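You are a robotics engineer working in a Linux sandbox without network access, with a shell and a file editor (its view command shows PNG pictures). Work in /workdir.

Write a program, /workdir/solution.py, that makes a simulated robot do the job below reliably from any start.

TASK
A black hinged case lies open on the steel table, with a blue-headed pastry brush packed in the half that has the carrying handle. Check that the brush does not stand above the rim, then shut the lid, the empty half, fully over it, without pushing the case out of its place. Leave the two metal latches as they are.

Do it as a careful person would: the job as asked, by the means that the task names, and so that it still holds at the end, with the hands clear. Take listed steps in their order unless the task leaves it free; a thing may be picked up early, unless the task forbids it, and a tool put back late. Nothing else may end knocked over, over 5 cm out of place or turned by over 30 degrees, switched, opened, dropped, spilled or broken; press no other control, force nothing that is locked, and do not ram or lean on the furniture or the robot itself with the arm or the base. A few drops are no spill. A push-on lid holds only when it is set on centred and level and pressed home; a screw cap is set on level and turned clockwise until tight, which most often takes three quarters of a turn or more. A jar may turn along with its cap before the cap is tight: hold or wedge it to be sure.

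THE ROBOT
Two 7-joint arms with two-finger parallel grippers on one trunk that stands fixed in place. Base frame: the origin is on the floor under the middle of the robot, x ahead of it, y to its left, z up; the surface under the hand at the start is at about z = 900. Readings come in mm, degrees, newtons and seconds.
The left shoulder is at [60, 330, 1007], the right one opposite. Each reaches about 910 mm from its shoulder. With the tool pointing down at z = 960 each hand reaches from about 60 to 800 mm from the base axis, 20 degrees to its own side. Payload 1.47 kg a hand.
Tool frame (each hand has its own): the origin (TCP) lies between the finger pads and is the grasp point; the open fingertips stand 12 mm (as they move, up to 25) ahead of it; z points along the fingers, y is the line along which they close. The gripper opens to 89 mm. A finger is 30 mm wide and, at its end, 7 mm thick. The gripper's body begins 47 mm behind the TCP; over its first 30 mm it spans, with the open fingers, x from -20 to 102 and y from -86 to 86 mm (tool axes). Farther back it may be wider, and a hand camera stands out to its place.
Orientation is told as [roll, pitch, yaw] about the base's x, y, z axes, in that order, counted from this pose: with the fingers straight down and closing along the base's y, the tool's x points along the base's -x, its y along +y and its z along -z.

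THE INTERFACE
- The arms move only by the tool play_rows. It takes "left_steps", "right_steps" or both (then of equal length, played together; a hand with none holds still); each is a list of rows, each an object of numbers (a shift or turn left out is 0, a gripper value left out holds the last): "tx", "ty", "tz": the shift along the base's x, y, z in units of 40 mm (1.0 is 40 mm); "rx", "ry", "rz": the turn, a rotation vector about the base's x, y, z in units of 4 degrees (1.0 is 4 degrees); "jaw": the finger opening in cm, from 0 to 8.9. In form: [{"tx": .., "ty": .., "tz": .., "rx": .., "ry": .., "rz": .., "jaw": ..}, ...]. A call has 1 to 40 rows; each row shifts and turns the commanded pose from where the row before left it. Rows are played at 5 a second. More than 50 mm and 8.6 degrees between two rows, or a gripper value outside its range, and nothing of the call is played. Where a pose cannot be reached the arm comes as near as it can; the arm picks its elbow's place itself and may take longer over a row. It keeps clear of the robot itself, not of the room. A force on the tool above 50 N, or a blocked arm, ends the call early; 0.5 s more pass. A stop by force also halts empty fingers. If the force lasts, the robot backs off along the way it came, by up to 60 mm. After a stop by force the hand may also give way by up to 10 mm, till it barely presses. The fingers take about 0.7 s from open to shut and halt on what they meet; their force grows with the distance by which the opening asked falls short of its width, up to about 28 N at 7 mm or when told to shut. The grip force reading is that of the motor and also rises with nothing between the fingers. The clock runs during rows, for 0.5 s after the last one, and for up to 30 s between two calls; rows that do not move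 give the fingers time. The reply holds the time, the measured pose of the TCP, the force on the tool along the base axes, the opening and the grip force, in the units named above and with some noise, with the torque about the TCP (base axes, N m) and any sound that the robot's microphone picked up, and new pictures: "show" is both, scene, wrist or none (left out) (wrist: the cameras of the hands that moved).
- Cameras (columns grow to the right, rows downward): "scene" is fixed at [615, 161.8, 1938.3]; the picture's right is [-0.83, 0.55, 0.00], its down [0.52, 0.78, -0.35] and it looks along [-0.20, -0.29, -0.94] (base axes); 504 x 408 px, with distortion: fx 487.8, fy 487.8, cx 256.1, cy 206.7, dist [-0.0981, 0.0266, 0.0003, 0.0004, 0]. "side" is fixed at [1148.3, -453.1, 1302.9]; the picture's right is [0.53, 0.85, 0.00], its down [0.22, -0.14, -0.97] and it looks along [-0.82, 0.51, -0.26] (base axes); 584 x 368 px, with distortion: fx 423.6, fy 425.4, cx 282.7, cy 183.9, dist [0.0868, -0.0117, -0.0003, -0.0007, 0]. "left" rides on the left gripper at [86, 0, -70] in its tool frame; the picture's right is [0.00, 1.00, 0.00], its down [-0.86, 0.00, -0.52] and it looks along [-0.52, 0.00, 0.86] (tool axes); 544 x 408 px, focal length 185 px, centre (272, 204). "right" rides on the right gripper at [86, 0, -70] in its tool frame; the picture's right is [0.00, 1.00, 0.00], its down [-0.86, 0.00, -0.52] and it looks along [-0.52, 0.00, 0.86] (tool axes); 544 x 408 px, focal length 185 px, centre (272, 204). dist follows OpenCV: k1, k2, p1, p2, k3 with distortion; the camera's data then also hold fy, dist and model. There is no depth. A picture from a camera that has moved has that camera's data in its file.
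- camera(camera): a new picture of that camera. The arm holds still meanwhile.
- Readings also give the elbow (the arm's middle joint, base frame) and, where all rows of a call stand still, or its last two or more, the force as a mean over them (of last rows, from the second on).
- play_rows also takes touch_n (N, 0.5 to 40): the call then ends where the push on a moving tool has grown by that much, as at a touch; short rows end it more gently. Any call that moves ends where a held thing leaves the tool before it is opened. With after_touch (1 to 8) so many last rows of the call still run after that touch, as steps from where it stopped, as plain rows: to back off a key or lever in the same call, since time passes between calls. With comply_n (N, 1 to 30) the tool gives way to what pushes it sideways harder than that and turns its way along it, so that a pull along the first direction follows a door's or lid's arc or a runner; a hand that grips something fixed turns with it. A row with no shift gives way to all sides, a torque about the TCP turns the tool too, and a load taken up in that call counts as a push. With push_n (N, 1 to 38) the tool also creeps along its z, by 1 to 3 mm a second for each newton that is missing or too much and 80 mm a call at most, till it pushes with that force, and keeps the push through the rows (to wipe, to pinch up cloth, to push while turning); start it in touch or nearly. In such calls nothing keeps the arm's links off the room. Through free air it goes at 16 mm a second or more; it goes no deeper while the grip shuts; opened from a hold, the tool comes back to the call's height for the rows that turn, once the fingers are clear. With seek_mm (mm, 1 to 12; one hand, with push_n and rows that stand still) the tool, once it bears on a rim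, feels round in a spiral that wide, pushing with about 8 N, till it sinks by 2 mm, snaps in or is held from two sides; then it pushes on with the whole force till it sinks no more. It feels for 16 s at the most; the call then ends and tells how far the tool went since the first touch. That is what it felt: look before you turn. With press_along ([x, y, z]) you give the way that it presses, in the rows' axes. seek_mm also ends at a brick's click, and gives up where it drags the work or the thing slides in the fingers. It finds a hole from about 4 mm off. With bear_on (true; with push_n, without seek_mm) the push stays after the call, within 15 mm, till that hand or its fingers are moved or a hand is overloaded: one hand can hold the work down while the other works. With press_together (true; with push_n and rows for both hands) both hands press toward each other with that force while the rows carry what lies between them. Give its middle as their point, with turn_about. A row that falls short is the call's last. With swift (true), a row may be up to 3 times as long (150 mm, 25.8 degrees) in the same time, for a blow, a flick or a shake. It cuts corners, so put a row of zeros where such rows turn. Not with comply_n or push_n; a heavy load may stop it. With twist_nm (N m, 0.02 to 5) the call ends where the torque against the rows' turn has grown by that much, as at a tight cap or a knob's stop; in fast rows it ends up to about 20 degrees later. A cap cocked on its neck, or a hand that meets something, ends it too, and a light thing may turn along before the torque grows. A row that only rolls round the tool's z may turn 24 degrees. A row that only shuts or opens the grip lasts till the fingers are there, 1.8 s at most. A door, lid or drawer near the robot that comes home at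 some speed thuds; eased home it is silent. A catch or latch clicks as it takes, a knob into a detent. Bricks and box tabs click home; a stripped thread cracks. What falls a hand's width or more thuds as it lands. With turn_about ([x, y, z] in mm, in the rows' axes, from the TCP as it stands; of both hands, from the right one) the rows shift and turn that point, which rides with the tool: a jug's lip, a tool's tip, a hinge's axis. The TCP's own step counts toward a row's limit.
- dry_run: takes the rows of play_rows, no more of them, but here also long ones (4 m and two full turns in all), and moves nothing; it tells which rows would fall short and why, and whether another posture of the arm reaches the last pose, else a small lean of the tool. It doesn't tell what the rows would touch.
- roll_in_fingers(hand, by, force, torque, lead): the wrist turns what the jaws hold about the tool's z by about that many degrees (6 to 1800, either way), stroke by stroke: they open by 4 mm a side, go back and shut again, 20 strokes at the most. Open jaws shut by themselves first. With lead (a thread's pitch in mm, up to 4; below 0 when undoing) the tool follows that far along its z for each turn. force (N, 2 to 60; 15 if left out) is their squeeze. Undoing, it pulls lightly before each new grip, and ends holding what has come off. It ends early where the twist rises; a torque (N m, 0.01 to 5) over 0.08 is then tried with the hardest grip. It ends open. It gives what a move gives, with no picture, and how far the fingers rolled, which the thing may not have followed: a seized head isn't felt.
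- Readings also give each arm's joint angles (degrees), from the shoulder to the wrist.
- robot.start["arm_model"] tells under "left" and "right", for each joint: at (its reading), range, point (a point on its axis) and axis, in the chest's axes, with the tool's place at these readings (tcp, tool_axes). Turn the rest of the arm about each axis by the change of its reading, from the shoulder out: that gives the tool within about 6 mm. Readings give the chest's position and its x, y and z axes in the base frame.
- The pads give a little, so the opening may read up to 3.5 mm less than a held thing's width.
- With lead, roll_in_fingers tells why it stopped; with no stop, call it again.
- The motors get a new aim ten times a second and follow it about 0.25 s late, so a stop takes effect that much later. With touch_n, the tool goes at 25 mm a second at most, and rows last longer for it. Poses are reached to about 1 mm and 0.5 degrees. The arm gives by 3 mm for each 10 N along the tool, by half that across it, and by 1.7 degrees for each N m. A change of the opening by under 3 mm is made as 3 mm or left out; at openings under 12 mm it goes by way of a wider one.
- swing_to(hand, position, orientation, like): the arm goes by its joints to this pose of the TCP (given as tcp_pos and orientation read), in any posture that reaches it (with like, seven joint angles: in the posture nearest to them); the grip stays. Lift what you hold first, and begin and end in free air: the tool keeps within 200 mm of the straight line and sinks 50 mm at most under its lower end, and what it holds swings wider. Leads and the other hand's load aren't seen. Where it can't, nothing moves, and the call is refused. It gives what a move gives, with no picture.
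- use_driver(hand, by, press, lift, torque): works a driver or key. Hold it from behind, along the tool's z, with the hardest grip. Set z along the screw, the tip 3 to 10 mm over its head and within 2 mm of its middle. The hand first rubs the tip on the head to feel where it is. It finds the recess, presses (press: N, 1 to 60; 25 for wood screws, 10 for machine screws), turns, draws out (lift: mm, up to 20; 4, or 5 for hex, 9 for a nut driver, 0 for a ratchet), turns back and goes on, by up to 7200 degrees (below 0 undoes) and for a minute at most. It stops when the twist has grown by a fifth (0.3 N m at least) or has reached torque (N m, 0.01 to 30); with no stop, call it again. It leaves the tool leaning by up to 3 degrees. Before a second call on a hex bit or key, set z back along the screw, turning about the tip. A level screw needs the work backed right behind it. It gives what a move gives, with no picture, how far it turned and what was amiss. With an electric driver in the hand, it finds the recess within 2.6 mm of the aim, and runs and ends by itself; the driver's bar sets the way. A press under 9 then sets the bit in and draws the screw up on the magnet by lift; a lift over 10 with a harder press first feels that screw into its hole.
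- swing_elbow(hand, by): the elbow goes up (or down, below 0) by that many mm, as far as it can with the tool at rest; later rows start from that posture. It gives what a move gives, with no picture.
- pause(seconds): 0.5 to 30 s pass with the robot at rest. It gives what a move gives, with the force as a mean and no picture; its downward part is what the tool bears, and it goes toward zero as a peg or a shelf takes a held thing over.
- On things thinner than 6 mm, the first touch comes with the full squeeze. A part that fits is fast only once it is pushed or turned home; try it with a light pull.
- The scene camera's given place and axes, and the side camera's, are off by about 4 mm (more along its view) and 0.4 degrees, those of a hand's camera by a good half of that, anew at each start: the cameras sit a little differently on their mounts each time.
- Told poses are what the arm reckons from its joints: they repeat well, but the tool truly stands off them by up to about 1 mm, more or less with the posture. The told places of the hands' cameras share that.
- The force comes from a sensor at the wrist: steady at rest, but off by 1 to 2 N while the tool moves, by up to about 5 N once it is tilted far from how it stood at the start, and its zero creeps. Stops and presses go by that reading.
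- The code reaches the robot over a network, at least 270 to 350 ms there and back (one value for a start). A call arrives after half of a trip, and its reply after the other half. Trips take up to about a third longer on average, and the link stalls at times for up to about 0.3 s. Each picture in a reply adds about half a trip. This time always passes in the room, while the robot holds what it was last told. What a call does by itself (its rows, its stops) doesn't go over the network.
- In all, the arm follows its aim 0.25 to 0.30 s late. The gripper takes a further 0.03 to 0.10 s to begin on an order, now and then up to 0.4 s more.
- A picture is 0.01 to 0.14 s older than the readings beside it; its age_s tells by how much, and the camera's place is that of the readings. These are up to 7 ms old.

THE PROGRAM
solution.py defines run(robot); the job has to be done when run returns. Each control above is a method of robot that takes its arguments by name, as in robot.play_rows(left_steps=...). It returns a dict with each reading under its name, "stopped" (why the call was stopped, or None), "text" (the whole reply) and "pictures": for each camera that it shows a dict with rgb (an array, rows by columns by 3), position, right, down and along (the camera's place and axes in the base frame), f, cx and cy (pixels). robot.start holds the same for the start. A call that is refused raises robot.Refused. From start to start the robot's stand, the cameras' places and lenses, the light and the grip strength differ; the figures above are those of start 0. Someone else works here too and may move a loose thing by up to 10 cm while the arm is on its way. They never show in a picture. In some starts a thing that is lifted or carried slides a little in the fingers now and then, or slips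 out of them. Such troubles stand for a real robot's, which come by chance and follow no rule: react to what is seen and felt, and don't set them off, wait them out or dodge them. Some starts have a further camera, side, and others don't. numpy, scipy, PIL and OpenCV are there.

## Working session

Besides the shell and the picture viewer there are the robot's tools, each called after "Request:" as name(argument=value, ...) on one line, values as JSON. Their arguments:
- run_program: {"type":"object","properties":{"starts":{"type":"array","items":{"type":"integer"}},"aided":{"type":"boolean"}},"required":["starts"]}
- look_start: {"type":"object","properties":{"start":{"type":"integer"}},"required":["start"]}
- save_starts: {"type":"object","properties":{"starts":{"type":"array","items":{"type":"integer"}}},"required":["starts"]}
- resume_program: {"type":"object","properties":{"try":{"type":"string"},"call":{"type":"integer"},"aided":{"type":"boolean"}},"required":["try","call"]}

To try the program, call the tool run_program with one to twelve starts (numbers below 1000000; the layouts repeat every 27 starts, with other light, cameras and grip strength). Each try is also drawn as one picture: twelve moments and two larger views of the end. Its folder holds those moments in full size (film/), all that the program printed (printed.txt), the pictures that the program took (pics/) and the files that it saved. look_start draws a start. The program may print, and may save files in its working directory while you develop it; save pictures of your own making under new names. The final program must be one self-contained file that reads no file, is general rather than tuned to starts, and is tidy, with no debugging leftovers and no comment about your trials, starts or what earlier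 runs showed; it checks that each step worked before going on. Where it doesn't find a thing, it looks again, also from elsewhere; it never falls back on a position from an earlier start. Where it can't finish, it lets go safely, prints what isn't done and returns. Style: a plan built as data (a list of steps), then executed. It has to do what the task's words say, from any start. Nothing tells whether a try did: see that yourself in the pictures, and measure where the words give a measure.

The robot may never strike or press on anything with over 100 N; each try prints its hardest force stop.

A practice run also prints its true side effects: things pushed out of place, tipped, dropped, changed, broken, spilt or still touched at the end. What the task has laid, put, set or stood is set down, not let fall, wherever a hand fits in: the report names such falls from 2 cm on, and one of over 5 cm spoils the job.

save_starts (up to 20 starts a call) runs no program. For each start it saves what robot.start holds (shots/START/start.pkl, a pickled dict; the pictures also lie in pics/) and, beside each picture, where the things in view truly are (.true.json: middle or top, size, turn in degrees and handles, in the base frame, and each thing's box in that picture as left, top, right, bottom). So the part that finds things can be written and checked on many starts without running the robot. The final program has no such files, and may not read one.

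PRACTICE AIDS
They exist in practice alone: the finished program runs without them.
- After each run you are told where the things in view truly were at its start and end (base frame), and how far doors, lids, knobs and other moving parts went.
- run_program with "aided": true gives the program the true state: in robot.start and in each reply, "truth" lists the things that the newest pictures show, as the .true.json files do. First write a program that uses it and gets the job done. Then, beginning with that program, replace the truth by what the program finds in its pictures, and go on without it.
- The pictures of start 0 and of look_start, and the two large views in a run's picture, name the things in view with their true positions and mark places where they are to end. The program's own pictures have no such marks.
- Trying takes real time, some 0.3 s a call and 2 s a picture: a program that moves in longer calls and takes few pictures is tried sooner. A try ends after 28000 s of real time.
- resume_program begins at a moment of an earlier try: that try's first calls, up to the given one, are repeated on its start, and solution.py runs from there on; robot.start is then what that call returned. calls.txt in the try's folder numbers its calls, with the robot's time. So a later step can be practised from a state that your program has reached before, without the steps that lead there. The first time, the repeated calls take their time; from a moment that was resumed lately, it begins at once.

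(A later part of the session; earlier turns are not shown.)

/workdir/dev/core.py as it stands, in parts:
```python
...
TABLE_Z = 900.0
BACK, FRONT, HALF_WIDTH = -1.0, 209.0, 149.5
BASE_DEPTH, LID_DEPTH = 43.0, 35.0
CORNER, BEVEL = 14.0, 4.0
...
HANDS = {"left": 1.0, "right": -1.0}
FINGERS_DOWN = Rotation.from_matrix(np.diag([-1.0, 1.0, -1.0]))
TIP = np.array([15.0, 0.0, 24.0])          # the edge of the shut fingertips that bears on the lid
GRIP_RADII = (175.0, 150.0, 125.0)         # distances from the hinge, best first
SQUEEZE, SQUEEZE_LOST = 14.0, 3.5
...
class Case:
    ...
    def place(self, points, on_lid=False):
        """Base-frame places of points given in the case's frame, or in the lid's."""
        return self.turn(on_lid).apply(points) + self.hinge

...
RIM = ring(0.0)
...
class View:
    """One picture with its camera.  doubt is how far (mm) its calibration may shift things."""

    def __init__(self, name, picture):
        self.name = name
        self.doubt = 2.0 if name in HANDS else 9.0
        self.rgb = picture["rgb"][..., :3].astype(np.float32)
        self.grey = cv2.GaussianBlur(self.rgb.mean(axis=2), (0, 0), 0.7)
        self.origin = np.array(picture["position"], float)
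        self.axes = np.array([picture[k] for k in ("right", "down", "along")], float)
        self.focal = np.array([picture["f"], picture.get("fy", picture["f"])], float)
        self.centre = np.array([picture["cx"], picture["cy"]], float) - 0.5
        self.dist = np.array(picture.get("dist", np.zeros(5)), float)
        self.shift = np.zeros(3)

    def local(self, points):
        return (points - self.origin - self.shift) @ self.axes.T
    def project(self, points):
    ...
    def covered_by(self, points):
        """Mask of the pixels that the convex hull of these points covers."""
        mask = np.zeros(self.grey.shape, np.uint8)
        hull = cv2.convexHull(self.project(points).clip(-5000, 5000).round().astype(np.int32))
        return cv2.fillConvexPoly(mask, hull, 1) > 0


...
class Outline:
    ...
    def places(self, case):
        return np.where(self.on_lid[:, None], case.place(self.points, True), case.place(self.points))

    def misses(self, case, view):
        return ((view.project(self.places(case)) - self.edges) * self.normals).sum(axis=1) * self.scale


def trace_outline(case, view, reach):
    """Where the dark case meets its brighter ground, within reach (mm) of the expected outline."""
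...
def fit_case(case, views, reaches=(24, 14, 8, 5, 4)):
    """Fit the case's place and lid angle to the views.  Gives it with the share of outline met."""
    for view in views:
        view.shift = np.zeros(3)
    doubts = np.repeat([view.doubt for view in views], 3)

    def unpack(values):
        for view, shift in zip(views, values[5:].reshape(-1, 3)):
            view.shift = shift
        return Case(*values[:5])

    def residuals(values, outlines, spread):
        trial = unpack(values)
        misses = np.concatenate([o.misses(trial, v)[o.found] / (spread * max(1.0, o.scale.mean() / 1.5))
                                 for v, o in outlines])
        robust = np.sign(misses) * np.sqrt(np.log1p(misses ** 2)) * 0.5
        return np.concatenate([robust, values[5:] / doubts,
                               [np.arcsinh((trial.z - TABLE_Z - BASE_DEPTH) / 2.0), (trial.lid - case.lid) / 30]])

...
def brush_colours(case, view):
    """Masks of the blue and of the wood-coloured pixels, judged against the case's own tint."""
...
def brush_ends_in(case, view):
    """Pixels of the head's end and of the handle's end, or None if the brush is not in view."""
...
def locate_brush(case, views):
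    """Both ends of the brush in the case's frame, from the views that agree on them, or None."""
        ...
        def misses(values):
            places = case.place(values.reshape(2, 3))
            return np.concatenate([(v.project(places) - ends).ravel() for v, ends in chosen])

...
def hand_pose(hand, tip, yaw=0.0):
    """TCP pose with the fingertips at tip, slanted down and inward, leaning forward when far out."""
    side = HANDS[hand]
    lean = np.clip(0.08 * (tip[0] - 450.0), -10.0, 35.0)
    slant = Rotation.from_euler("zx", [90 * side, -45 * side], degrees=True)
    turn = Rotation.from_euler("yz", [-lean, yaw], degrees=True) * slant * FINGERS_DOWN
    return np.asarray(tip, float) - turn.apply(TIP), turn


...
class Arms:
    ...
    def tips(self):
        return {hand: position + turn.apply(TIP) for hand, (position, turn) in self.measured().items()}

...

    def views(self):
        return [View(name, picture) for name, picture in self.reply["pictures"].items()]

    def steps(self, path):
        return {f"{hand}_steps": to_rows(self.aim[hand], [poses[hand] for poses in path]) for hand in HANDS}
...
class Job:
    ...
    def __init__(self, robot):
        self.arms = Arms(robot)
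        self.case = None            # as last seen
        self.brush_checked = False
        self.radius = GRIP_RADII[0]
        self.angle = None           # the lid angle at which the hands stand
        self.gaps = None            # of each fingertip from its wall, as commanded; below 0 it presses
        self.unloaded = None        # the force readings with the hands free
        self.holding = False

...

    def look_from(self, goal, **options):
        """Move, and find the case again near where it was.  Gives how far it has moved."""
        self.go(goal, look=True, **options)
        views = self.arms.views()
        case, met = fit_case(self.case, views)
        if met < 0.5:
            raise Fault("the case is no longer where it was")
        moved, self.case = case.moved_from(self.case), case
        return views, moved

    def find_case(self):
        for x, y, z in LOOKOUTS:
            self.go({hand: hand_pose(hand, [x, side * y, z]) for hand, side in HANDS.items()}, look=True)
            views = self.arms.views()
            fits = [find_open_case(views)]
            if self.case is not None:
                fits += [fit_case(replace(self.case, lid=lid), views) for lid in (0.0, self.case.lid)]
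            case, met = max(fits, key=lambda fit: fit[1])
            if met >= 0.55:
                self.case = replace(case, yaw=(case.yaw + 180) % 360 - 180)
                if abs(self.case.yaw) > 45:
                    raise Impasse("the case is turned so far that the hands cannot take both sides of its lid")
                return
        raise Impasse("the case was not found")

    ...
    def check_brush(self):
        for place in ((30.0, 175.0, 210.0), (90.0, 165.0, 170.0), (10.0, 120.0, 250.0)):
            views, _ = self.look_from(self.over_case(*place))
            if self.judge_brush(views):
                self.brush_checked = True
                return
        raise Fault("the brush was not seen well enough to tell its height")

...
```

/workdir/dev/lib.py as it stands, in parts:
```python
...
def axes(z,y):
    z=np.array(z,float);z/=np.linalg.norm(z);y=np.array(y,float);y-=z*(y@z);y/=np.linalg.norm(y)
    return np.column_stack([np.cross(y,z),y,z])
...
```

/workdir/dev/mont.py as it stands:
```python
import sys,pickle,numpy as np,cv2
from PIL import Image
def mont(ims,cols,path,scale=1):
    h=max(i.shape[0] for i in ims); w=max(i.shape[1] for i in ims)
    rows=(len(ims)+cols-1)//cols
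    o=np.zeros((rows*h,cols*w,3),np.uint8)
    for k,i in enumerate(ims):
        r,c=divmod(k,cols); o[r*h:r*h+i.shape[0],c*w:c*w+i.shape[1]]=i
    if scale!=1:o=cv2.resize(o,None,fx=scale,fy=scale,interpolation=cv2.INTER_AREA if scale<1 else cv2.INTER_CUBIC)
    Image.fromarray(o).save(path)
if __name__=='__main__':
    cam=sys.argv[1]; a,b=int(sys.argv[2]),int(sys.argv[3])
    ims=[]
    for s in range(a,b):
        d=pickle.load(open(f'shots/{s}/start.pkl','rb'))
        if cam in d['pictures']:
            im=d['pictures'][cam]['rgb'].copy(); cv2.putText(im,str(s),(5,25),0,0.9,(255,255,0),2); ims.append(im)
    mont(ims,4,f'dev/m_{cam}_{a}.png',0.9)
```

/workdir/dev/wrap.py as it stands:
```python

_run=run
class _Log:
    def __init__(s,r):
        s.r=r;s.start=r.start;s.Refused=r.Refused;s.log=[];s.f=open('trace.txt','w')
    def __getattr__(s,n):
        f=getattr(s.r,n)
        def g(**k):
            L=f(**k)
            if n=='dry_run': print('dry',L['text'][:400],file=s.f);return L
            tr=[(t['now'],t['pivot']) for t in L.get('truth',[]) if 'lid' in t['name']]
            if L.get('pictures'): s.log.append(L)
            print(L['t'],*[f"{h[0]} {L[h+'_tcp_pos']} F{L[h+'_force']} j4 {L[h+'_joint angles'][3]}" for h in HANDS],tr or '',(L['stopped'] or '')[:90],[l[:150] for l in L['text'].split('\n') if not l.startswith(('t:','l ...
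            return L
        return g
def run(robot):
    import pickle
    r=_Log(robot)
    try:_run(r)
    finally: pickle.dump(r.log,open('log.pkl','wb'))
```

```bash
cd /workdir; cut -c1-210 runs/007_start0/trace.txt | sed -n '3,34p'
```

```text
dry every row is in reach
19.0 l [388.8, 137.0, 1030.3] F[2.6, -0.8, 1.4] j4 139.5 r [388.0, -277.0, 1030.7] F[0.7, 0.0, 0.7] j4 134.9 [(170.0, [565.0, -70.0, 943.0])]  
25.1 l [391.7, 134.6, 966.0] F[2.4, -0.9, 1.1] j4 144.5 r [387.9, -270.9, 965.7] F[0.7, -0.2, 0.6] j4 142.0 [(170.0, [565.0, -70.0, 943.0])]  
28.7 l [389.8, 119.6, 958.7] F[2.5, -1.0, 0.9] j4 145.3 r [388.8, -259.4, 959.0] F[0.5, -0.1, 0.7] j4 143.2 [(170.0, [565.0, -70.0, 943.0])]  
31.1 l [389.6, 112.0, 959.0] F[2.6, -0.9, 0.9] j4 145.2 r [388.7, -252.5, 959.2] F[0.4, 0.1, 0.7] j4 143.6 [(170.0, [565.0, -70.0, 943.0])]  
32.8 l [389.8, 110.8, 958.8] F[2.8, -0.5, 0.9] j4 145.1 r [388.3, -251.1, 959.1] F[0.5, 0.0, 1.3] j4 143.8 [(170.0, [565.0, -70.0, 943.0])]  
34.6 l [390.3, 109.5, 958.9] F[2.9, -0.5, 0.7] j4 145.0 r [388.9, -250.4, 959.1] F[0.3, -0.2, 1.0] j4 143.7 [(170.0, [565.0, -70.0, 943.0])]  
36.3 l [390.5, 108.2, 958.9] F[2.7, -0.7, 0.9] j4 144.9 r [388.6, -249.0, 959.1] F[0.5, -0.1, 0.9] j4 143.9 [(170.0, [565.0, -70.0, 943.0])]  
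38.1 l [390.4, 108.0, 958.9] F[2.4, 4.1, 1.1] j4 144.9 r [388.8, -247.8, 959.3] F[-0.8, -3.2, 1.0] j4 143.9 [(170.0, [565.0, -70.0, 943.0])]  
40.4 l [390.4, 108.0, 959.0] F[2.7, 6.2, 0.7] j4 145.0 r [388.7, -247.8, 959.4] F[-1.5, -8.7, 0.9] j4 144.0 [(170.0, [565.0, -70.0, 943.0])]  
42.3 l [390.6, 107.8, 959.0] F[1.3, 9.7, 1.3] j4 144.9 r [389.1, -247.9, 959.5] F[-0.8, -11.9, 1.0] j4 144.0 [(170.0, [565.0, -70.0, 943.0])]  
45.6 l [406.9, 107.1, 1021.4] F[-0.2, 11.8, -0.2] j4 137.5 r [406.0, -248.5, 1022.5] F[0.5, -12.0, -0.3] j4 135.9 [(148.9, [566.0, -70.0, 942.0])]  
49.1 l [445.2, 107.2, 1075.1] F[0.8, 11.9, -0.5] j4 126.5 r [444.1, -248.3, 1076.7] F[-0.1, -11.2, 1.2] j4 124.5 [(127.5, [567.0, -70.0, 942.0])]  
52.4 l [500.1, 106.6, 1110.9] F[-0.2, 10.8, 1.1] j4 114.3 r [498.5, -248.8, 1112.5] F[0.5, -11.5, 2.1] j4 112.5 [(106.2, [568.0, -71.0, 942.0])]  
55.8 l [564.6, 106.6, 1124.1] F[0.8, 9.7, 1.4] j4 102.9 r [563.3, -248.9, 1125.7] F[1.5, -10.5, 2.9] j4 101.0 [(84.5, [568.0, -71.0, 942.0])]  
57.6 l [564.6, 106.6, 1124.1] F[1.0, 9.9, 1.5] j4 102.9 r [563.3, -248.9, 1125.7] F[1.4, -10.6, 2.9] j4 101.0 [(84.6, [568.0, -71.0, 942.0])]  
62.6 l [619.2, 106.8, 1115.9] F[1.5, 9.5, 2.6] j4 94.8 r [617.0, -249.1, 1117.7] F[2.7, -10.0, 3.1] j4 93.5 [(66.3, [568.0, -71.0, 942.0])]  
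65.9 l [669.3, 106.7, 1090.1] F[3.5, 10.2, 0.9] j4 88.3 r [666.9, -248.9, 1091.7] F[2.8, -10.4, 3.2] j4 87.2 [(47.7, [568.0, -71.0, 942.0])]  
69.1 l [708.7, 106.5, 1049.0] F[4.0, 9.8, 0.8] j4 84.3 r [705.9, -249.0, 1050.8] F[2.7, -10.8, 2.2] j4 83.5 [(28.8, [568.0, -71.0, 942.0])]  
72.3 l [733.1, 106.1, 997.7] F[2.0, 10.2, -0.2] j4 82.9 r [730.4, -249.5, 999.5] F[2.1, -10.8, 0.5] j4 82.4 [(9.9, [567.0, -71.0, 942.0])]  
75.5 l [738.3, 106.2, 973.9] F[1.8, 11.0, -0.4] j4 82.7 r [735.7, -249.3, 975.6] F[1.0, -12.3, 0.5] j4 82.7 [(1.8, [567.0, -71.0, 942.0])]  
77.7 l [738.6, 106.2, 971.7] F[1.6, 11.7, 0.2] j4 82.7 r [736.0, -249.4, 973.5] F[0.3, -12.5, 0.0] j4 82.6 [(1.0, [567.0, -71.0, 942.0])]  
79.8 l [738.8, 106.0, 969.9] F[1.1, 11.7, -0.2] j4 82.7 r [736.3, -249.3, 971.5] F[1.5, -12.8, -0.3] j4 82.9 [(0.4, [567.0, -71.0, 942.0])]  
81.8 l [739.5, 105.8, 968.3] F[-0.1, 12.8, 1.3] j4 82.6 r [736.4, -249.5, 970.4] F[-0.4, -14.3, 1.6] j4 82.9 [(-0.0, [567.0, -71.0, 942.0])]  
83.8 l [739.4, 105.9, 968.2] F[0.5, 12.4, 3.0] j4 83.0 r [736.5, -249.5, 970.3] F[-1.6, -14.2, 3.6] j4 82.9 [(-0.0, [567.0, -71.0, 942.0])]  
87.8 l [737.6, 109.7, 967.0] F[2.6, 0.0, 1.3] j4 83.3 r [735.7, -251.9, 967.0] F[0.7, 0.0, 0.9] j4 82.1 [(-0.0, [567.0, -71.0, 942.0])]  
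90.2 l [737.3, 134.3, 966.9] F[2.6, -0.1, 1.3] j4 83.8 r [736.2, -276.7, 967.1] F[0.7, -0.2, 0.8] j4 80.6 [(-0.0, [567.0, -71.0, 942.0])]  
92.6 l [692.2, 142.1, 1057.4] F[2.8, -0.3, 0.7] j4 87.7 r [691.4, -284.0, 1057.0] F[1.0, -0.2, 0.4] j4 83.3 [(-0.0, [567.0, -71.0, 942.0])]  
97.1 l [559.9, 142.5, 1206.2] F[2.7, -0.1, 0.7] j4 90.4 r [559.8, -283.7, 1206.1] F[0.7, -0.3, 0.8] j4 84.0 [(-0.0, [567.0, -71.0, 942.0])]  
```

```bash
cd /workdir; cat > dev/t1.py <<'E'
import sys;sys.path.insert(0,'dev')
import core
from core import *
import pickle,glob
from mont import mont
def load(pat):
    for f in sorted(glob.glob(pat+'/log.pkl')):
        for k,L in enumerate(pickle.load(open(f,'rb'))):
            t=[x for x in L['truth'] if 'lid' in x['name']]
            if not t: continue
            t=t[0]
            yaw=np.degrees(np.arctan2(t['axis'][0],-t['axis'][1]))
            yield f,k,Case(*t['pivot'][:2],943.,yaw,t['now']),[View(n,p) for n,p in L['pictures'].items()]
def draw(case,v,reach=4,sc=1.0):
    o=trace_outline(case,v,reach);im=cv2.resize((255*(v.rgb/255)**.7).astype(np.uint8),None,fx=sc,fy=sc,interpolation=cv2.INTER_CUBIC)
    if o is not None:
        for p,q,g in zip(v.project(o.places(case)),o.edges,o.found):
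            cv2.circle(im,tuple(((p+.5)*sc-.5).round().astype(int).tolist()),1,(0,255,0) if g else (255,0,0),-1)
    return im
if __name__=='__main__':
    ims=[]
    for f,k,T,V in load('runs/007_start2'):
        if k in (1,3,4): ims+=[draw(T,v,4,1.4)[:420] for v in V if v.name!='scene']
    mont(ims,2,'dev/a.png')
E
python3 dev/t1.py
```

```text
(no output)
```

View /workdir/dev/a.png

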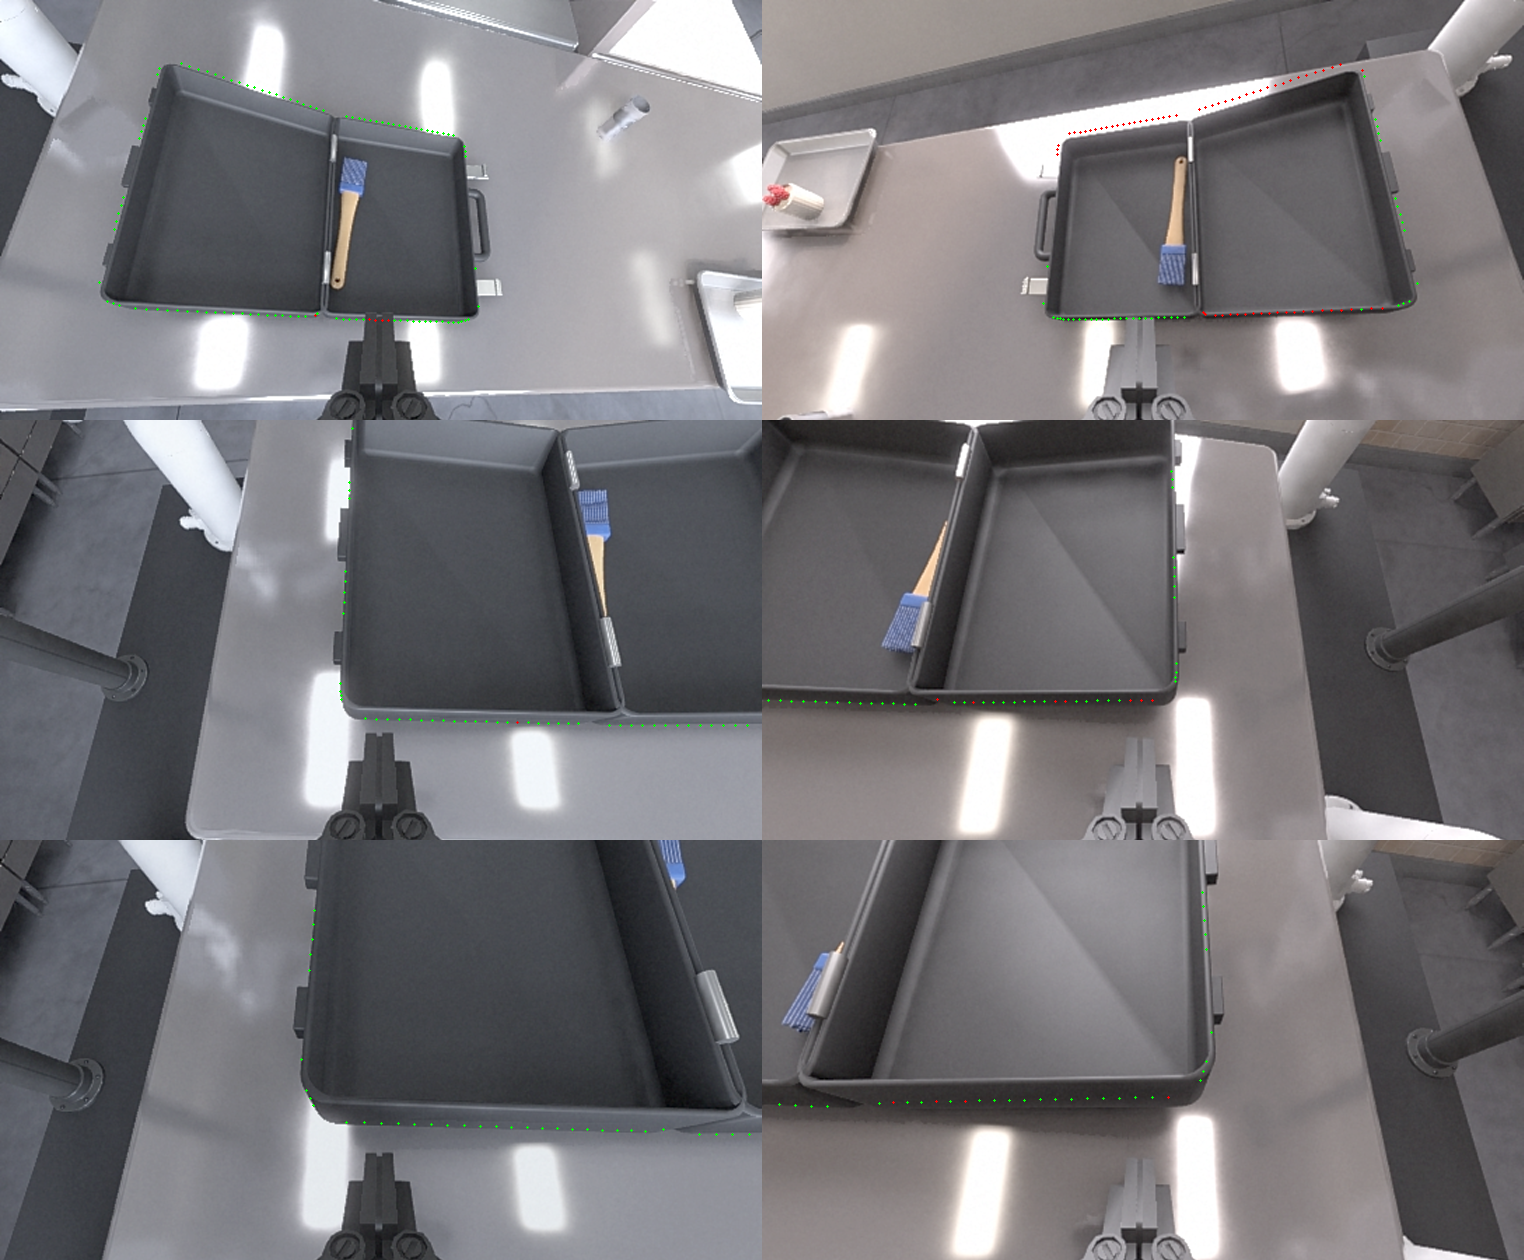

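```bash
cd /workdir; python3 - <<'E'
s=open('dev/core.py').read()
def rep(a,b,n=1):
    global s
    assert s.count(a)>=1,a
    s=s.replace(a,b)
rep('-1.0, 209.0, 149.5','-1.0, 209.0, 150.0')
rep('''TIP = np.array([15.0, 0.0, 24.0])          # the edge of the shut fingertips that bears on the lid
''','''TIPS = {hand: np.array([15.0, 5.0 * side, 24.0]) for hand, side in HANDS.items()}  # the corner that bears
''')
rep('''    lean = np.clip(0.08 * (tip[0] - 450.0), -10.0, 35.0)
    slant = Rotation.from_euler("zx", [90 * side, -45 * side], degrees=True)
''','''    lean = np.clip(0.08 * (tip[0] - 520.0), -15.0, 30.0)
    slant = Rotation.from_euler("zxz", [90 * side, -45 * side, 10 * side], degrees=True)
''')
rep('turn.apply(TIP), turn','turn.apply(TIPS[hand]), turn')
rep('turn.apply(TIP) for','turn.apply(TIPS[hand]) for')
rep('''    """One picture with its camera.  doubt is how far (mm) its calibration may shift things."""

    def __init__(self, name, picture):
        self.name = name
        self.doubt = 2.0 if name in HANDS else 9.0
''','''    """One picture with its camera, which truly stands about doubt (mm) off its given place plus bias."""

    def __init__(self, name, picture, bias=None):
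        self.name = name
        self.bias = np.zeros(3) if bias is None else bias
        self.doubt = 3.0 if name in HANDS else 9.0 if bias is None else 0.5
''')
rep('''        self.shift = np.zeros(3)

    def local''','''        self.shift = self.bias

    def local''')
rep('''    for view in views:
        view.shift = np.zeros(3)
    doubts =''','''    doubts =''')
rep('view.shift = shift','view.shift = view.bias + shift')
rep('''    def views(self):
        return [View(name, picture) for name, picture in self.reply["pictures"].items()]

''','')
rep('''        self.brush_checked = False
''','''        self.biases = {}            # of the fixed camera, once the hands' cameras have placed the case
''')
rep('''                self.brush_checked = True
''','''                self.biases = {view.name: view.shift for view in views if view.name not in HANDS}
''')
rep('''    def look_from(self''','''    def views(self):
        return [View(name, picture, self.biases.get(name)) for name, picture in self.arms.reply["pictures"].items()]

    def look_from(self''')
rep('self.arms.views()','self.views()')
rep('''    def find_case(self):
''','''    def find_case(self):
        self.biases = {}
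''')
import re
s=re.sub(r' *print\("DBG.*\n','',s)
open('dev/core.py','w').write(s)
E
cat dev/core.py dev/wrap.py > solution.py; python3 -c "import solution"
```

```text
(no output)
```

Request:
run_program(starts=[5,7,9,17,22,25], aided=true)

```text
start 5: the program ran to its end; ended at 99 s after 34 calls; force stops 0; side effects: none; picture: runs/008_start5/film.png
truly, at the start (base frame, mm): thermometer case lid middle [456.0, 30.0, 929.0], turned to 170.0 degrees (shut 0.0, open 170.0)
truly, at the end (base frame, mm): thermometer case lid middle [673.0, 30.0, 975.0], turned to -0.0 degrees (shut 0.0, open 170.0); pastry brush middle [593.0, 28.0, 909.0], turned 85.0 degrees; thermometer case middle [689.0, 30.0, 923.0], turned 2.0 degrees; rear case latch middle [805.0, -69.0, 927.0], turned to 80.0 degrees (shut 0.0, open 80.0); front case latch middle [803.0, 131.0, 927.0], turned to 80.0 degrees (shut 0.0, open 80.0)
truly, parts that move: thermometer case lid turns from 0 (shut) to 170 (open) degrees: 170 at the start, -0 to 170 on the way, -0 at the end; rear case latch turns from 0 (shut) to 80 (open) degrees: 80 at the start, 80 to 80 on the way, 80 at the end; front case latch turns from 0 (shut) to 80 (open) degrees: 80 at the start, 80 to 80 on the way, 80 at the end
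The top of the brush is 20 mm below the rim.
The lid is shut (1.0 degrees); the case moved 7 mm.
Done: the lid is shut over the brush and the hands are clear.

start 7: the program ran to its end; ended at 98 s after 33 calls; force stops 0; side effects: none; picture: runs/008_start7/film.png
truly, at the start (base frame, mm): thermometer case lid middle [456.0, -20.0, 929.0], turned to 170.0 degrees (shut 0.0, open 170.0); pastry brush middle [589.0, -22.0, 909.0], turned 84.0 degrees
truly, at the end (base frame, mm): thermometer case lid middle [672.0, -19.0, 975.0], turned to -0.0 degrees (shut 0.0, open 170.0); pastry brush middle [593.0, -21.0, 909.0], turned 84.0 degrees; thermometer case middle [688.0, -19.0, 923.0], turned 2.0 degrees; rear case latch middle [804.0, -118.0, 927.0], turned to 80.0 degrees (shut 0.0, open 80.0); front case latch middle [803.0, 82.0, 927.0], turned to 80.0 degrees (shut 0.0, open 80.0)
truly, parts that move: thermometer case lid turns from 0 (shut) to 170 (open) degrees: 170 at the start, -0 to 170 on the way, -0 at the end; front case latch turns from 0 (shut) to 80 (open) degrees: 80 at the start, 80 to 80 on the way, 80 at the end; rear case latch turns from 0 (shut) to 80 (open) degrees: 80 at the start, 80 to 80 on the way, 80 at the end
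The top of the brush is 22 mm below the rim.
The lid is shut (1.6 degrees); the case moved 6 mm.
Done: the lid is shut over the brush and the hands are clear.

start 9: the program ran to its end; ended at 104 s after 35 calls; force stops 0; side effects: none; picture: runs/008_start9/film.png
truly, at the start (base frame, mm): thermometer case lid middle [456.0, -70.0, 929.0], turned to 170.0 degrees (shut 0.0, open 170.0)
truly, at the end (base frame, mm): thermometer case lid middle [671.0, -67.0, 975.0], turned to -0.0 degrees (shut 0.0, open 170.0); pastry brush middle [592.0, -69.0, 909.0], turned 84.0 degrees; thermometer case middle [687.0, -67.0, 923.0], turned 2.0 degrees; rear case latch middle [803.0, -167.0, 927.0], turned to 80.0 degrees (shut 0.0, open 80.0); front case latch middle [803.0, 33.0, 927.0], turned to 80.0 degrees (shut 0.0, open 80.0)
truly, parts that move: thermometer case lid turns from 0 (shut) to 170 (open) degrees: 170 at the start, -0 to 170 on the way, -0 at the end; rear case latch turns from 0 (shut) to 80 (open) degrees: 80 at the start, 80 to 80 on the way, 80 at the end; front case latch turns from 0 (shut) to 80 (open) degrees: 80 at the start, 80 to 80 on the way, 80 at the end
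The top of the brush is 20 mm below the rim.
The lid is shut (-0.2 degrees); the case moved 11 mm.
Done: the lid is shut over the brush and the hands are clear.

start 17: the program ran to its end; ended at 107 s after 37 calls; force stops 0; side effects: none; picture: runs/008_start17/film.png
truly, at the start (base frame, mm): thermometer case lid middle [456.0, 30.0, 929.0], turned to 170.0 degrees (shut 0.0, open 170.0); pastry brush middle [589.0, 28.0, 909.0], turned 84.0 degrees; thermometer case middle [685.0, 30.0, 923.0], turned 0.0 degrees
truly, at the end (base frame, mm): thermometer case lid middle [672.0, 30.0, 975.0], turned to -0.0 degrees (shut 0.0, open 170.0); pastry brush middle [593.0, 28.0, 909.0], turned 84.0 degrees; thermometer case middle [688.0, 30.0, 923.0], turned 2.0 degrees; front case latch middle [804.0, 129.0, 927.0], turned to 80.0 degrees (shut 0.0, open 80.0); rear case latch middle [803.0, -71.0, 927.0], turned to 80.0 degrees (shut 0.0, open 80.0)
truly, parts that move: thermometer case lid turns from 0 (shut) to 170 (open) degrees: 170 at the start, -0 to 170 on the way, -0 at the end; front case latch turns from 0 (shut) to 80 (open) degrees: 80 at the start, 80 to 80 on the way, 80 at the end; rear case latch turns from 0 (shut) to 80 (open) degrees: 80 at the start, 80 to 80 on the way, 80 at the end
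The top of the brush is 20 mm below the rim.
The lid is shut (1.0 degrees); the case moved 10 mm.
Done: the lid is shut over the brush and the hands are clear.

start 22: the program ran to its end; ended at 99 s after 33 calls; force stops 0; side effects: none; picture: runs/008_start22/film.png
truly, at the start (base frame, mm): thermometer case lid middle [456.0, -20.0, 929.0], turned to 170.0 degrees (shut 0.0, open 170.0); pastry brush middle [589.0, -22.0, 909.0], turned 84.0 degrees
truly, at the end (base frame, mm): thermometer case lid middle [673.0, -22.0, 975.0], turned to -0.0 degrees (shut 0.0, open 170.0); pastry brush middle [593.0, -22.0, 909.0], turned 83.0 degrees; thermometer case middle [689.0, -22.0, 923.0], turned 1.0 degrees; rear case latch middle [803.0, -123.0, 927.0], turned to 80.0 degrees (shut 0.0, open 80.0); front case latch middle [806.0, 76.0, 927.0], turned to 80.0 degrees (shut 0.0, open 80.0)
truly, parts that move: thermometer case lid turns from 0 (shut) to 170 (open) degrees: 170 at the start, -0 to 170 on the way, -0 at the end; front case latch turns from 0 (shut) to 80 (open) degrees: 80 at the start, 80 to 80 on the way, 80 at the end; rear case latch turns from 0 (shut) to 80 (open) degrees: 80 at the start, 80 to 80 on the way, 80 at the end
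The top of the brush is 18 mm below the rim.
The lid is shut (-0.7 degrees); the case moved 7 mm.
Done: the lid is shut over the brush and the hands are clear.

start 25: the program ran to its end; ended at 102 s after 35 calls; force stops 0; side effects: none; picture: runs/008_start25/film.png
truly, at the start (base frame, mm): thermometer case lid middle [456.0, 30.0, 929.0], turned to 170.0 degrees (shut 0.0, open 170.0); pastry brush middle [589.0, 28.0, 909.0], turned 84.0 degrees; thermometer case middle [685.0, 30.0, 923.0], turned 0.0 degrees
truly, at the end (base frame, mm): thermometer case lid middle [672.0, 33.0, 975.0], turned to -0.0 degrees (shut 0.0, open 170.0); pastry brush middle [593.0, 31.0, 909.0], turned 84.0 degrees; thermometer case middle [688.0, 33.0, 923.0], turned 2.0 degrees; rear case latch middle [804.0, -67.0, 927.0], turned to 80.0 degrees (shut 0.0, open 80.0); front case latch middle [804.0, 133.0, 927.0], turned to 80.0 degrees (shut 0.0, open 80.0)
truly, parts that move: thermometer case lid turns from 0 (shut) to 170 (open) degrees: 170 at the start, -0 to 170 on the way, -0 at the end; rear case latch turns from 0 (shut) to 80 (open) degrees: 80 at the start, 80 to 80 on the way, 80 at the end; front case latch turns from 0 (shut) to 80 (open) degrees: 80 at the start, 80 to 80 on the way, 80 at the end
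The top of the brush is 21 mm below the rim.
The lid is shut (0.1 degrees); the case moved 3 mm.
Done: the lid is shut over the brush and the hands are clear.
```

```bash
cd /workdir; cat > dev/cal2.py <<'E'
import sys;sys.path.insert(0,'dev')
from t1 import *
from scipy.sparse import lil_matrix
keys=['BACK','FRONT','HALF_WIDTH','BASE_DEPTH','LID_DEPTH']
obs=[];cams={}
for f,k,T,V in load('runs/00[78]*'):
    if k in(3,4) or T.lid==170 and k>1: continue
    c,m=fit_case(T,V)
    for v in V:
        o=trace_outline(c,v,3.5)
        if o is None: continue
        ci=cams.setdefault((f,v.name),len(cams));v.shift=np.zeros(3)
        obs.append((ci,T,v,o,v.axes.copy()))
old={k:getattr(core,k) for k in keys}
def res(p):
    d=dict(zip(keys,p));out=[];C=p[len(keys):].reshape(-1,6)
    for ci,T,v,o,ax in obs:
        P=o.points.copy()
        P[:,0]=d['BACK']+(P[:,0]-old['BACK'])*(d['FRONT']-d['BACK'])/(old['FRONT']-old['BACK']);P[:,1]*=d['HALF_WIDTH']/old['HALF_WIDTH']
        P[:,2]*=np.where(o.on_lid,d['LID_DEPTH']/old['LID_DEPTH'],d['BASE_DEPTH']/old['BASE_DEPTH'])
        v.shift=C[ci,:3]@ax;v.axes=Rotation.from_rotvec(C[ci,3:],degrees=True).as_matrix()@ax
        m=replace(o,points=P).misses(T,v)[o.found]/np.maximum(o.scale[o.found],1)/.5
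        out.append(np.sign(m)*np.sqrt(np.log1p(m*m))*.5)
    sg=np.array([[2.3,2.3,3,.25,.25,.25] if n!='scene' else [4,4,6,.4,.4,.4] for _,n in cams])
    return np.concatenate(out+[(C/sg).ravel()])
p0=np.r_[[old[k] for k in keys],np.zeros(6*len(cams))]
n=len(res(p0));S=lil_matrix((n,len(p0)));i=0;K=len(keys)
for ci,T,v,o,ax in obs:
    m=o.found.sum();S[i:i+m,:K]=1;S[i:i+m,K+6*ci:K+6*ci+6]=1;i+=m
for j in range(6*len(cams)):S[i+j,K+j]=1
r=least_squares(res,p0,jac_sparsity=S,max_nfev=60,x_scale='jac')
print(dict(zip(keys,r.x.round(1).tolist())),np.median(abs(r.fun)))
C=r.x[K:].reshape(-1,6)
for nm in('scene','left','right'):
    c=C[[i for (f,n),i in cams.items() if n==nm]];print(nm,c.mean(0).round(2),c.std(0).round(2))
E
time python3 dev/cal2.py
cat > dev/t2.py <<'E'
import sys;sys.path.insert(0,'dev')
from t1 import *
ims=[]
for f,k,T,V in load(sys.argv[1]):
    if k==1 or 60<T.lid<100:
        c,m=fit_case(T,V)
        e=locate_brush(c,V)
        print(f[5:17],k,np.round(np.array(astuple(c))-astuple(T),1),round(m,2),[v.name[0] for v in V if brush_ends_in(c,v) is not None],None if e is None else e.round().astype(int).tolist())
        if k>1 and len(ims)<6:
            for v in V:
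                im=draw(c,v);b,w=brush_colours(c,v);im[b]=(0,0,255);im[w]=(255,160,0);ims.append(im[:340])
mont(ims,3,'dev/a.png')
E
python3 dev/t2.py 'runs/008*'
```

```text
{'BACK': -4.4, 'FRONT': 209.0, 'HALF_WIDTH': 148.8, 'BASE_DEPTH': 40.1, 'LID_DEPTH': 42.6} 0.171089066725577
scene [ 0.88 -0.16  0.11 -0.1  -0.01  0.02] [1.93 1.26 5.18 0.3  0.19 0.28]
left [-0.28 -0.89 -0.73 -0.21  0.05  0.07] [1.04 1.44 2.05 0.15 0.08 0.25]
right [-0.2  -2.01 -0.99  0.04 -0.11  0.02] [1.4  1.15 2.81 0.13 0.18 0.14]
008_start17/ 1 [-1.6 -1.   0.5  0.1  0.2] 0.94 ['s', 'r', 'l'] [[37, 99, -25], [17, -106, -30]]
008_start17/ 4 [-1.  -0.7  0.3  0.1  2.2] 0.59 ['s'] None
008_start22/ 1 [-1.7  1.5 -4.9 -0.1 -0.5] 0.95 ['s', 'r', 'l'] [[36, 100, -23], [17, -107, -30]]
008_start22/ 4 [-6.3  1.2 -1.8 -0.3  0.1] 0.85 [] None
008_start25/ 1 [-1.6  5.8 -7.4  0.1 -0.3] 0.94 ['s', 'r', 'l'] [[40, 99, -27], [20, -110, -36]]
008_start25/ 4 [-4.5  3.2 -0.5 -0.1 -0.1] 0.86 [] None
008_start5/l 1 [-2.  -1.6 -1.8  0.  -0.3] 0.96 ['s', 'r', 'l'] [[37, 99, -26], [17, -106, -31]]
008_start5/l 4 [-8.7  1.  -4.6  0.1  0. ] 0.82 ['s'] None
008_start7/l 1 [-3.9  3.4 -4.2 -0.   0.2] 0.87 ['s', 'r', 'l'] [[38, 98, -27], [18, -110, -36]]
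008_start7/l 4 [-8.8  2.8 -3.2 -0.3  0. ] 0.72 ['s'] None
008_start9/l 1 [-3.8  5.1 -4.3  0.2 -0.7] 0.95 ['s', 'r', 'l'] [[39, 99, -26], [19, -110, -35]]
008_start9/l 4 [-7.5  2.  -3.5  0.1 -0.1] 0.86 ['s'] None
real	0m43.398s
user	0m42.902s
sys	0m0.512s
```

View /workdir/dev/a.png

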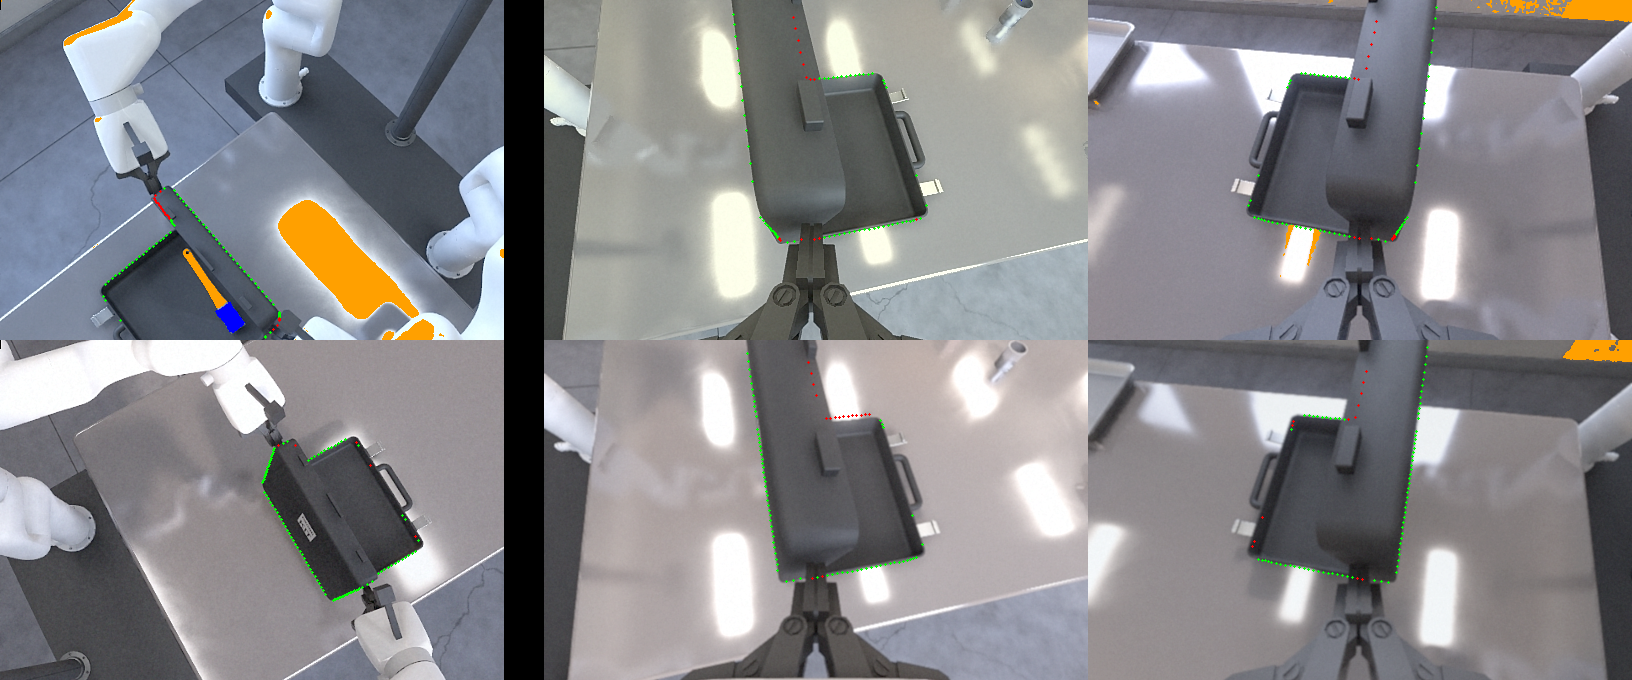

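```bash
cd /workdir; for bev in 4.0 8.0; do sed -i -e "s/^BACK, FRONT, HALF_WIDTH = .*/BACK, FRONT, HALF_WIDTH = -4.5, 209.0, 149.5/; s/^BASE_DEPTH, LID_DEPTH = .*/BASE_DEPTH, LID_DEPTH = 43.0, 43.0/; s/^CORNER, BEVEL = .*/CORNER, BEVEL = 14.0, $bev/" dev/core.py; python3 dev/cal2.py; python3 dev/t2.py 'runs/00[78]*' | cut -c1-62; done
```

```text
{'BACK': -4.3, 'FRONT': 209.1, 'HALF_WIDTH': 148.8, 'BASE_DEPTH': 40.3, 'LID_DEPTH': 42.4} 0.1752426763562204
scene [ 0.63 -0.32 -0.67 -0.1  -0.03  0.03] [1.7  1.35 5.15 0.3  0.18 0.28]
left [-0.07 -0.88 -0.88 -0.2   0.05  0.07] [1.08 1.48 2.02 0.15 0.08 0.25]
right [-0.18 -2.12 -1.4   0.07 -0.12  0.02] [1.39 1.19 2.82 0.14 0.19 0.14]
007_start0/l 1 [-2.3 -0.8 -2.8 -0.1 -0.1] 0.95 ['s', 'r', 'l']
007_start0/l 4 [ 0.1 -0.7 -3.4 -0.1  0.3] 0.9 ['s'] None
007_start2/l 1 [-3.3  5.  -9.  -0.1  0.7] 0.94 ['s', 'r', 'l']
007_start2/l 5 [ 1.1  3.9 -4.3 -0.3  0.3] 0.91 ['s'] None
007_start4/l 1 [-0.9  0.1 -5.4 -0.2  0.2] 0.92 ['s', 'r', 'l']
007_start4/l 4 [ 0.4  1.  -7.1 -0.5  0.1] 0.96 ['s'] None
008_start17/ 1 [-1.4 -0.9  0.7  0.2  0.1] 0.96 ['s', 'r', 'l']
008_start17/ 4 [-0.3  1.9 -0.2 -0.3  0.1] 0.86 ['s'] None
008_start22/ 1 [-1.3  1.5 -4.2 -0.1 -0.5] 0.97 ['s', 'r', 'l']
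008_start22/ 4 [ 1.2  1.2 -5.4 -0.2  0.1] 0.93 [] None
008_start25/ 1 [-1.   5.9 -6.7  0.1 -0.4] 0.97 ['s', 'r', 'l']
008_start25/ 4 [ 3.2  2.7 -3.9 -0.1  0.3] 0.96 [] None
008_start5/l 1 [-1.6 -1.5 -1.5  0.  -0.4] 0.96 ['s', 'r', 'l']
008_start5/l 4 [-0.2  0.9 -2.9  0.1  0.1] 0.94 ['s'] None
008_start7/l 1 [-3.7  3.6 -3.8 -0.   0.2] 0.88 ['s', 'r', 'l']
008_start7/l 4 [-0.5  2.6 -2.  -0.3  0.1] 0.84 ['s'] None
008_start9/l 1 [-3.4  5.  -3.7  0.1 -0.8] 0.96 ['s', 'r', 'l']
008_start9/l 4 [ 1.2  1.4 -1.8 -0.  -0. ] 0.94 ['s'] None
{'BACK': -5.0, 'FRONT': 209.2, 'HALF_WIDTH': 148.7, 'BASE_DEPTH': 45.2, 'LID_DEPTH': 45.1} 0.17993815670265284
scene [ 0.36 -0.61  0.59 -0.09 -0.06  0.02] [1.46 1.53 5.21 0.3  0.21 0.3 ]
left [ 0.47 -0.71 -0.42 -0.24  0.1   0.09] [1.28 1.35 2.   0.16 0.12 0.26]
right [-0.68 -1.83 -0.69  0.01 -0.11  0.01] [1.67 1.16 2.91 0.12 0.17 0.16]
007_start0/l 1 [-2.2 -0.7 -2.5 -0.1 -0.1] 0.96 ['s', 'r', 'l']
007_start0/l 4 [ 0.  -0.7 -3.3 -0.1  0.3] 0.9 ['s'] None
007_start2/l 1 [-3.1  4.9 -8.5 -0.1  0.7] 0.94 ['s', 'r', 'l']
007_start2/l 5 [ 0.4  3.1 -3.7 -0.1  0.2] 0.93 ['s'] None
007_start4/l 1 [-1.5  0.2 -4.9 -0.2  0.2] 0.95 ['s', 'r', 'l']
007_start4/l 4 [ 0.4  0.8 -6.7 -0.5  0.3] 0.96 ['s'] None
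008_start17/ 1 [-1.5 -0.9  0.9  0.2  0.1] 0.96 ['s', 'r', 'l']
008_start17/ 4 [-1.  -0.   0.6 -0.1 -0. ] 0.92 ['s'] None
008_start22/ 1 [-1.2  1.5 -4.  -0.1 -0.5] 0.97 ['s', 'r', 'l']
008_start22/ 4 [ 1.1  1.2 -5.  -0.2  0.1] 0.94 [] None
008_start25/ 1 [-0.8  5.8 -6.2  0.1 -0.3] 0.97 ['s', 'r', 'l']
008_start25/ 4 [ 3.   2.5 -3.3 -0.2  0.3] 0.96 [] None
008_start5/l 1 [-3.9  2.4 -4.6  0.  -0.5] 0.96 ['s', 'r', 'l']
008_start5/l 4 [-0.8 -0.9 -2.   0.3 -0.1] 0.92 ['s'] None
008_start7/l 1 [-3.4  3.5 -3.3 -0.   0.3] 0.89 ['s', 'r', 'l']
008_start7/l 4 [-1.1  2.7 -1.6 -0.3 -0.1] 0.84 ['s'] None
008_start9/l 1 [-3.1  5.  -3.3  0.1 -0.7] 0.97 ['s', 'r', 'l']
008_start9/l 4 [ 0.4  1.2 -1.4 -0.1 -0.2] 0.94 ['s'] None
```

```bash
cd /workdir; python3 - <<'E'
s=open('dev/core.py').read()
def rep(a,b):
    global s
    assert s.count(a)>=1,a
    s=s.replace(a,b)
rep('-4.5, 209.0, 149.5','-4.5, 209.0, 149.0')
rep('14.0, 8.0','14.0, 6.0')
rep('BASE_DEPTH) / 2.0)','BASE_DEPTH) / 0.7)')
open('dev/core.py','w').write(s)
E
python3 dev/t2.py 'runs/00[78]*' | cut -c1-100 | grep ' 1 \['
cat > dev/t3.py <<'E'
import sys;sys.path.insert(0,'dev')
from t1 import *
import json
R=[]
def st(c,v):
    rgb=cv2.GaussianBlur(v.rgb,(0,0),.8)+6;ins=v.covered_by(c.place(RIM));t=np.log(rgb[...,2]/rgb[...,0]);m=np.median(t[ins]);L=rgb.max(2);ml=np.median(L[ins])
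    e=brush_ends_in(c,v)
    if e is None: return
    out=[m]
    for f in(.12,.65):
        x,y=(e[0]+(e[1]-e[0])*f).round().astype(int);out+=[t[y,x],t[y,x]-m,L[y,x]/ml]
    fl=v.covered_by(c.place(np.array([[70,-130,-40],[190,-130,-40],[70,130,-40],[190,130,-40.]])))
    R.append(out+[np.percentile(abs(t[fl]-m),99.5)])
for s in range(40):
    d=pickle.load(open(f'shots/{s}/start.pkl','rb'));t=json.load(open(f'shots/{s}/pics/000_scene.true.json'))['things'][0]
    st(Case(*t['pivot'],0,170),View('scene',d['pictures']['scene']))
for f,k,T,V in load('runs/00[78]*'):
    if k==1:
        for v in V: st(T,v)
R=np.array(R);print(len(R),'cast | blue abs rel light | wood abs rel light | floor');print(np.percentile(R,[0,5,50,95,100],axis=0).round(2))
E
python3 dev/t3.py
```

```text
007_start0/l 1 [-1.9 -0.7 -0.4 -0.1  0. ] 0.96 ['s', 'r', 'l'] [[36, 99, -24], [16, -105, -30]]
007_start2/l 1 [-2.7  4.9 -6.7 -0.1  0.8] 0.94 ['s', 'r', 'l'] [[41, 102, -30], [20, -110, -36]]
007_start4/l 1 [-0.6  0.1 -1.4 -0.2  0.3] 0.97 ['s', 'r', 'l'] [[36, 99, -23], [16, -106, -31]]
008_start17/ 1 [-1.6 -0.8  0.3  0.2  0. ] 0.93 ['s', 'r', 'l'] [[37, 98, -25], [16, -106, -30]]
008_start22/ 1 [-0.8  1.4 -0.7 -0.1 -0.4] 0.97 ['s', 'r', 'l'] [[35, 100, -24], [16, -106, -30]]
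008_start25/ 1 [-0.2  5.8 -3.6  0.1 -0.3] 0.97 ['s', 'r', 'l'] [[38, 98, -27], [18, -110, -37]]
008_start5/l 1 [-1.2 -1.3 -0.2  0.1 -0.3] 0.92 ['s', 'r', 'l'] [[36, 98, -26], [16, -106, -31]]
008_start7/l 1 [-2.7  3.4 -0.5 -0.   0.3] 0.89 ['s', 'r', 'l'] [[37, 98, -28], [17, -110, -36]]
008_start9/l 1 [-2.6  4.9 -0.5  0.1 -0.6] 0.97 ['s', 'r', 'l'] [[38, 98, -26], [18, -109, -35]]
67 cast | blue abs rel light | wood abs rel light | floor
[[-0.02  0.43  0.37  1.46 -0.62 -0.67  2.35  0.02]
 [ 0.01  0.48  0.41  1.72 -0.55 -0.64  2.48  0.03]
 [ 0.09  0.58  0.48  2.12 -0.47 -0.56  3.    0.05]
 [ 0.28  0.79  0.56  2.64 -0.29 -0.51  3.6   0.08]
 [ 0.33  0.91  0.68  2.98 -0.24 -0.42  3.98  0.11]]
```

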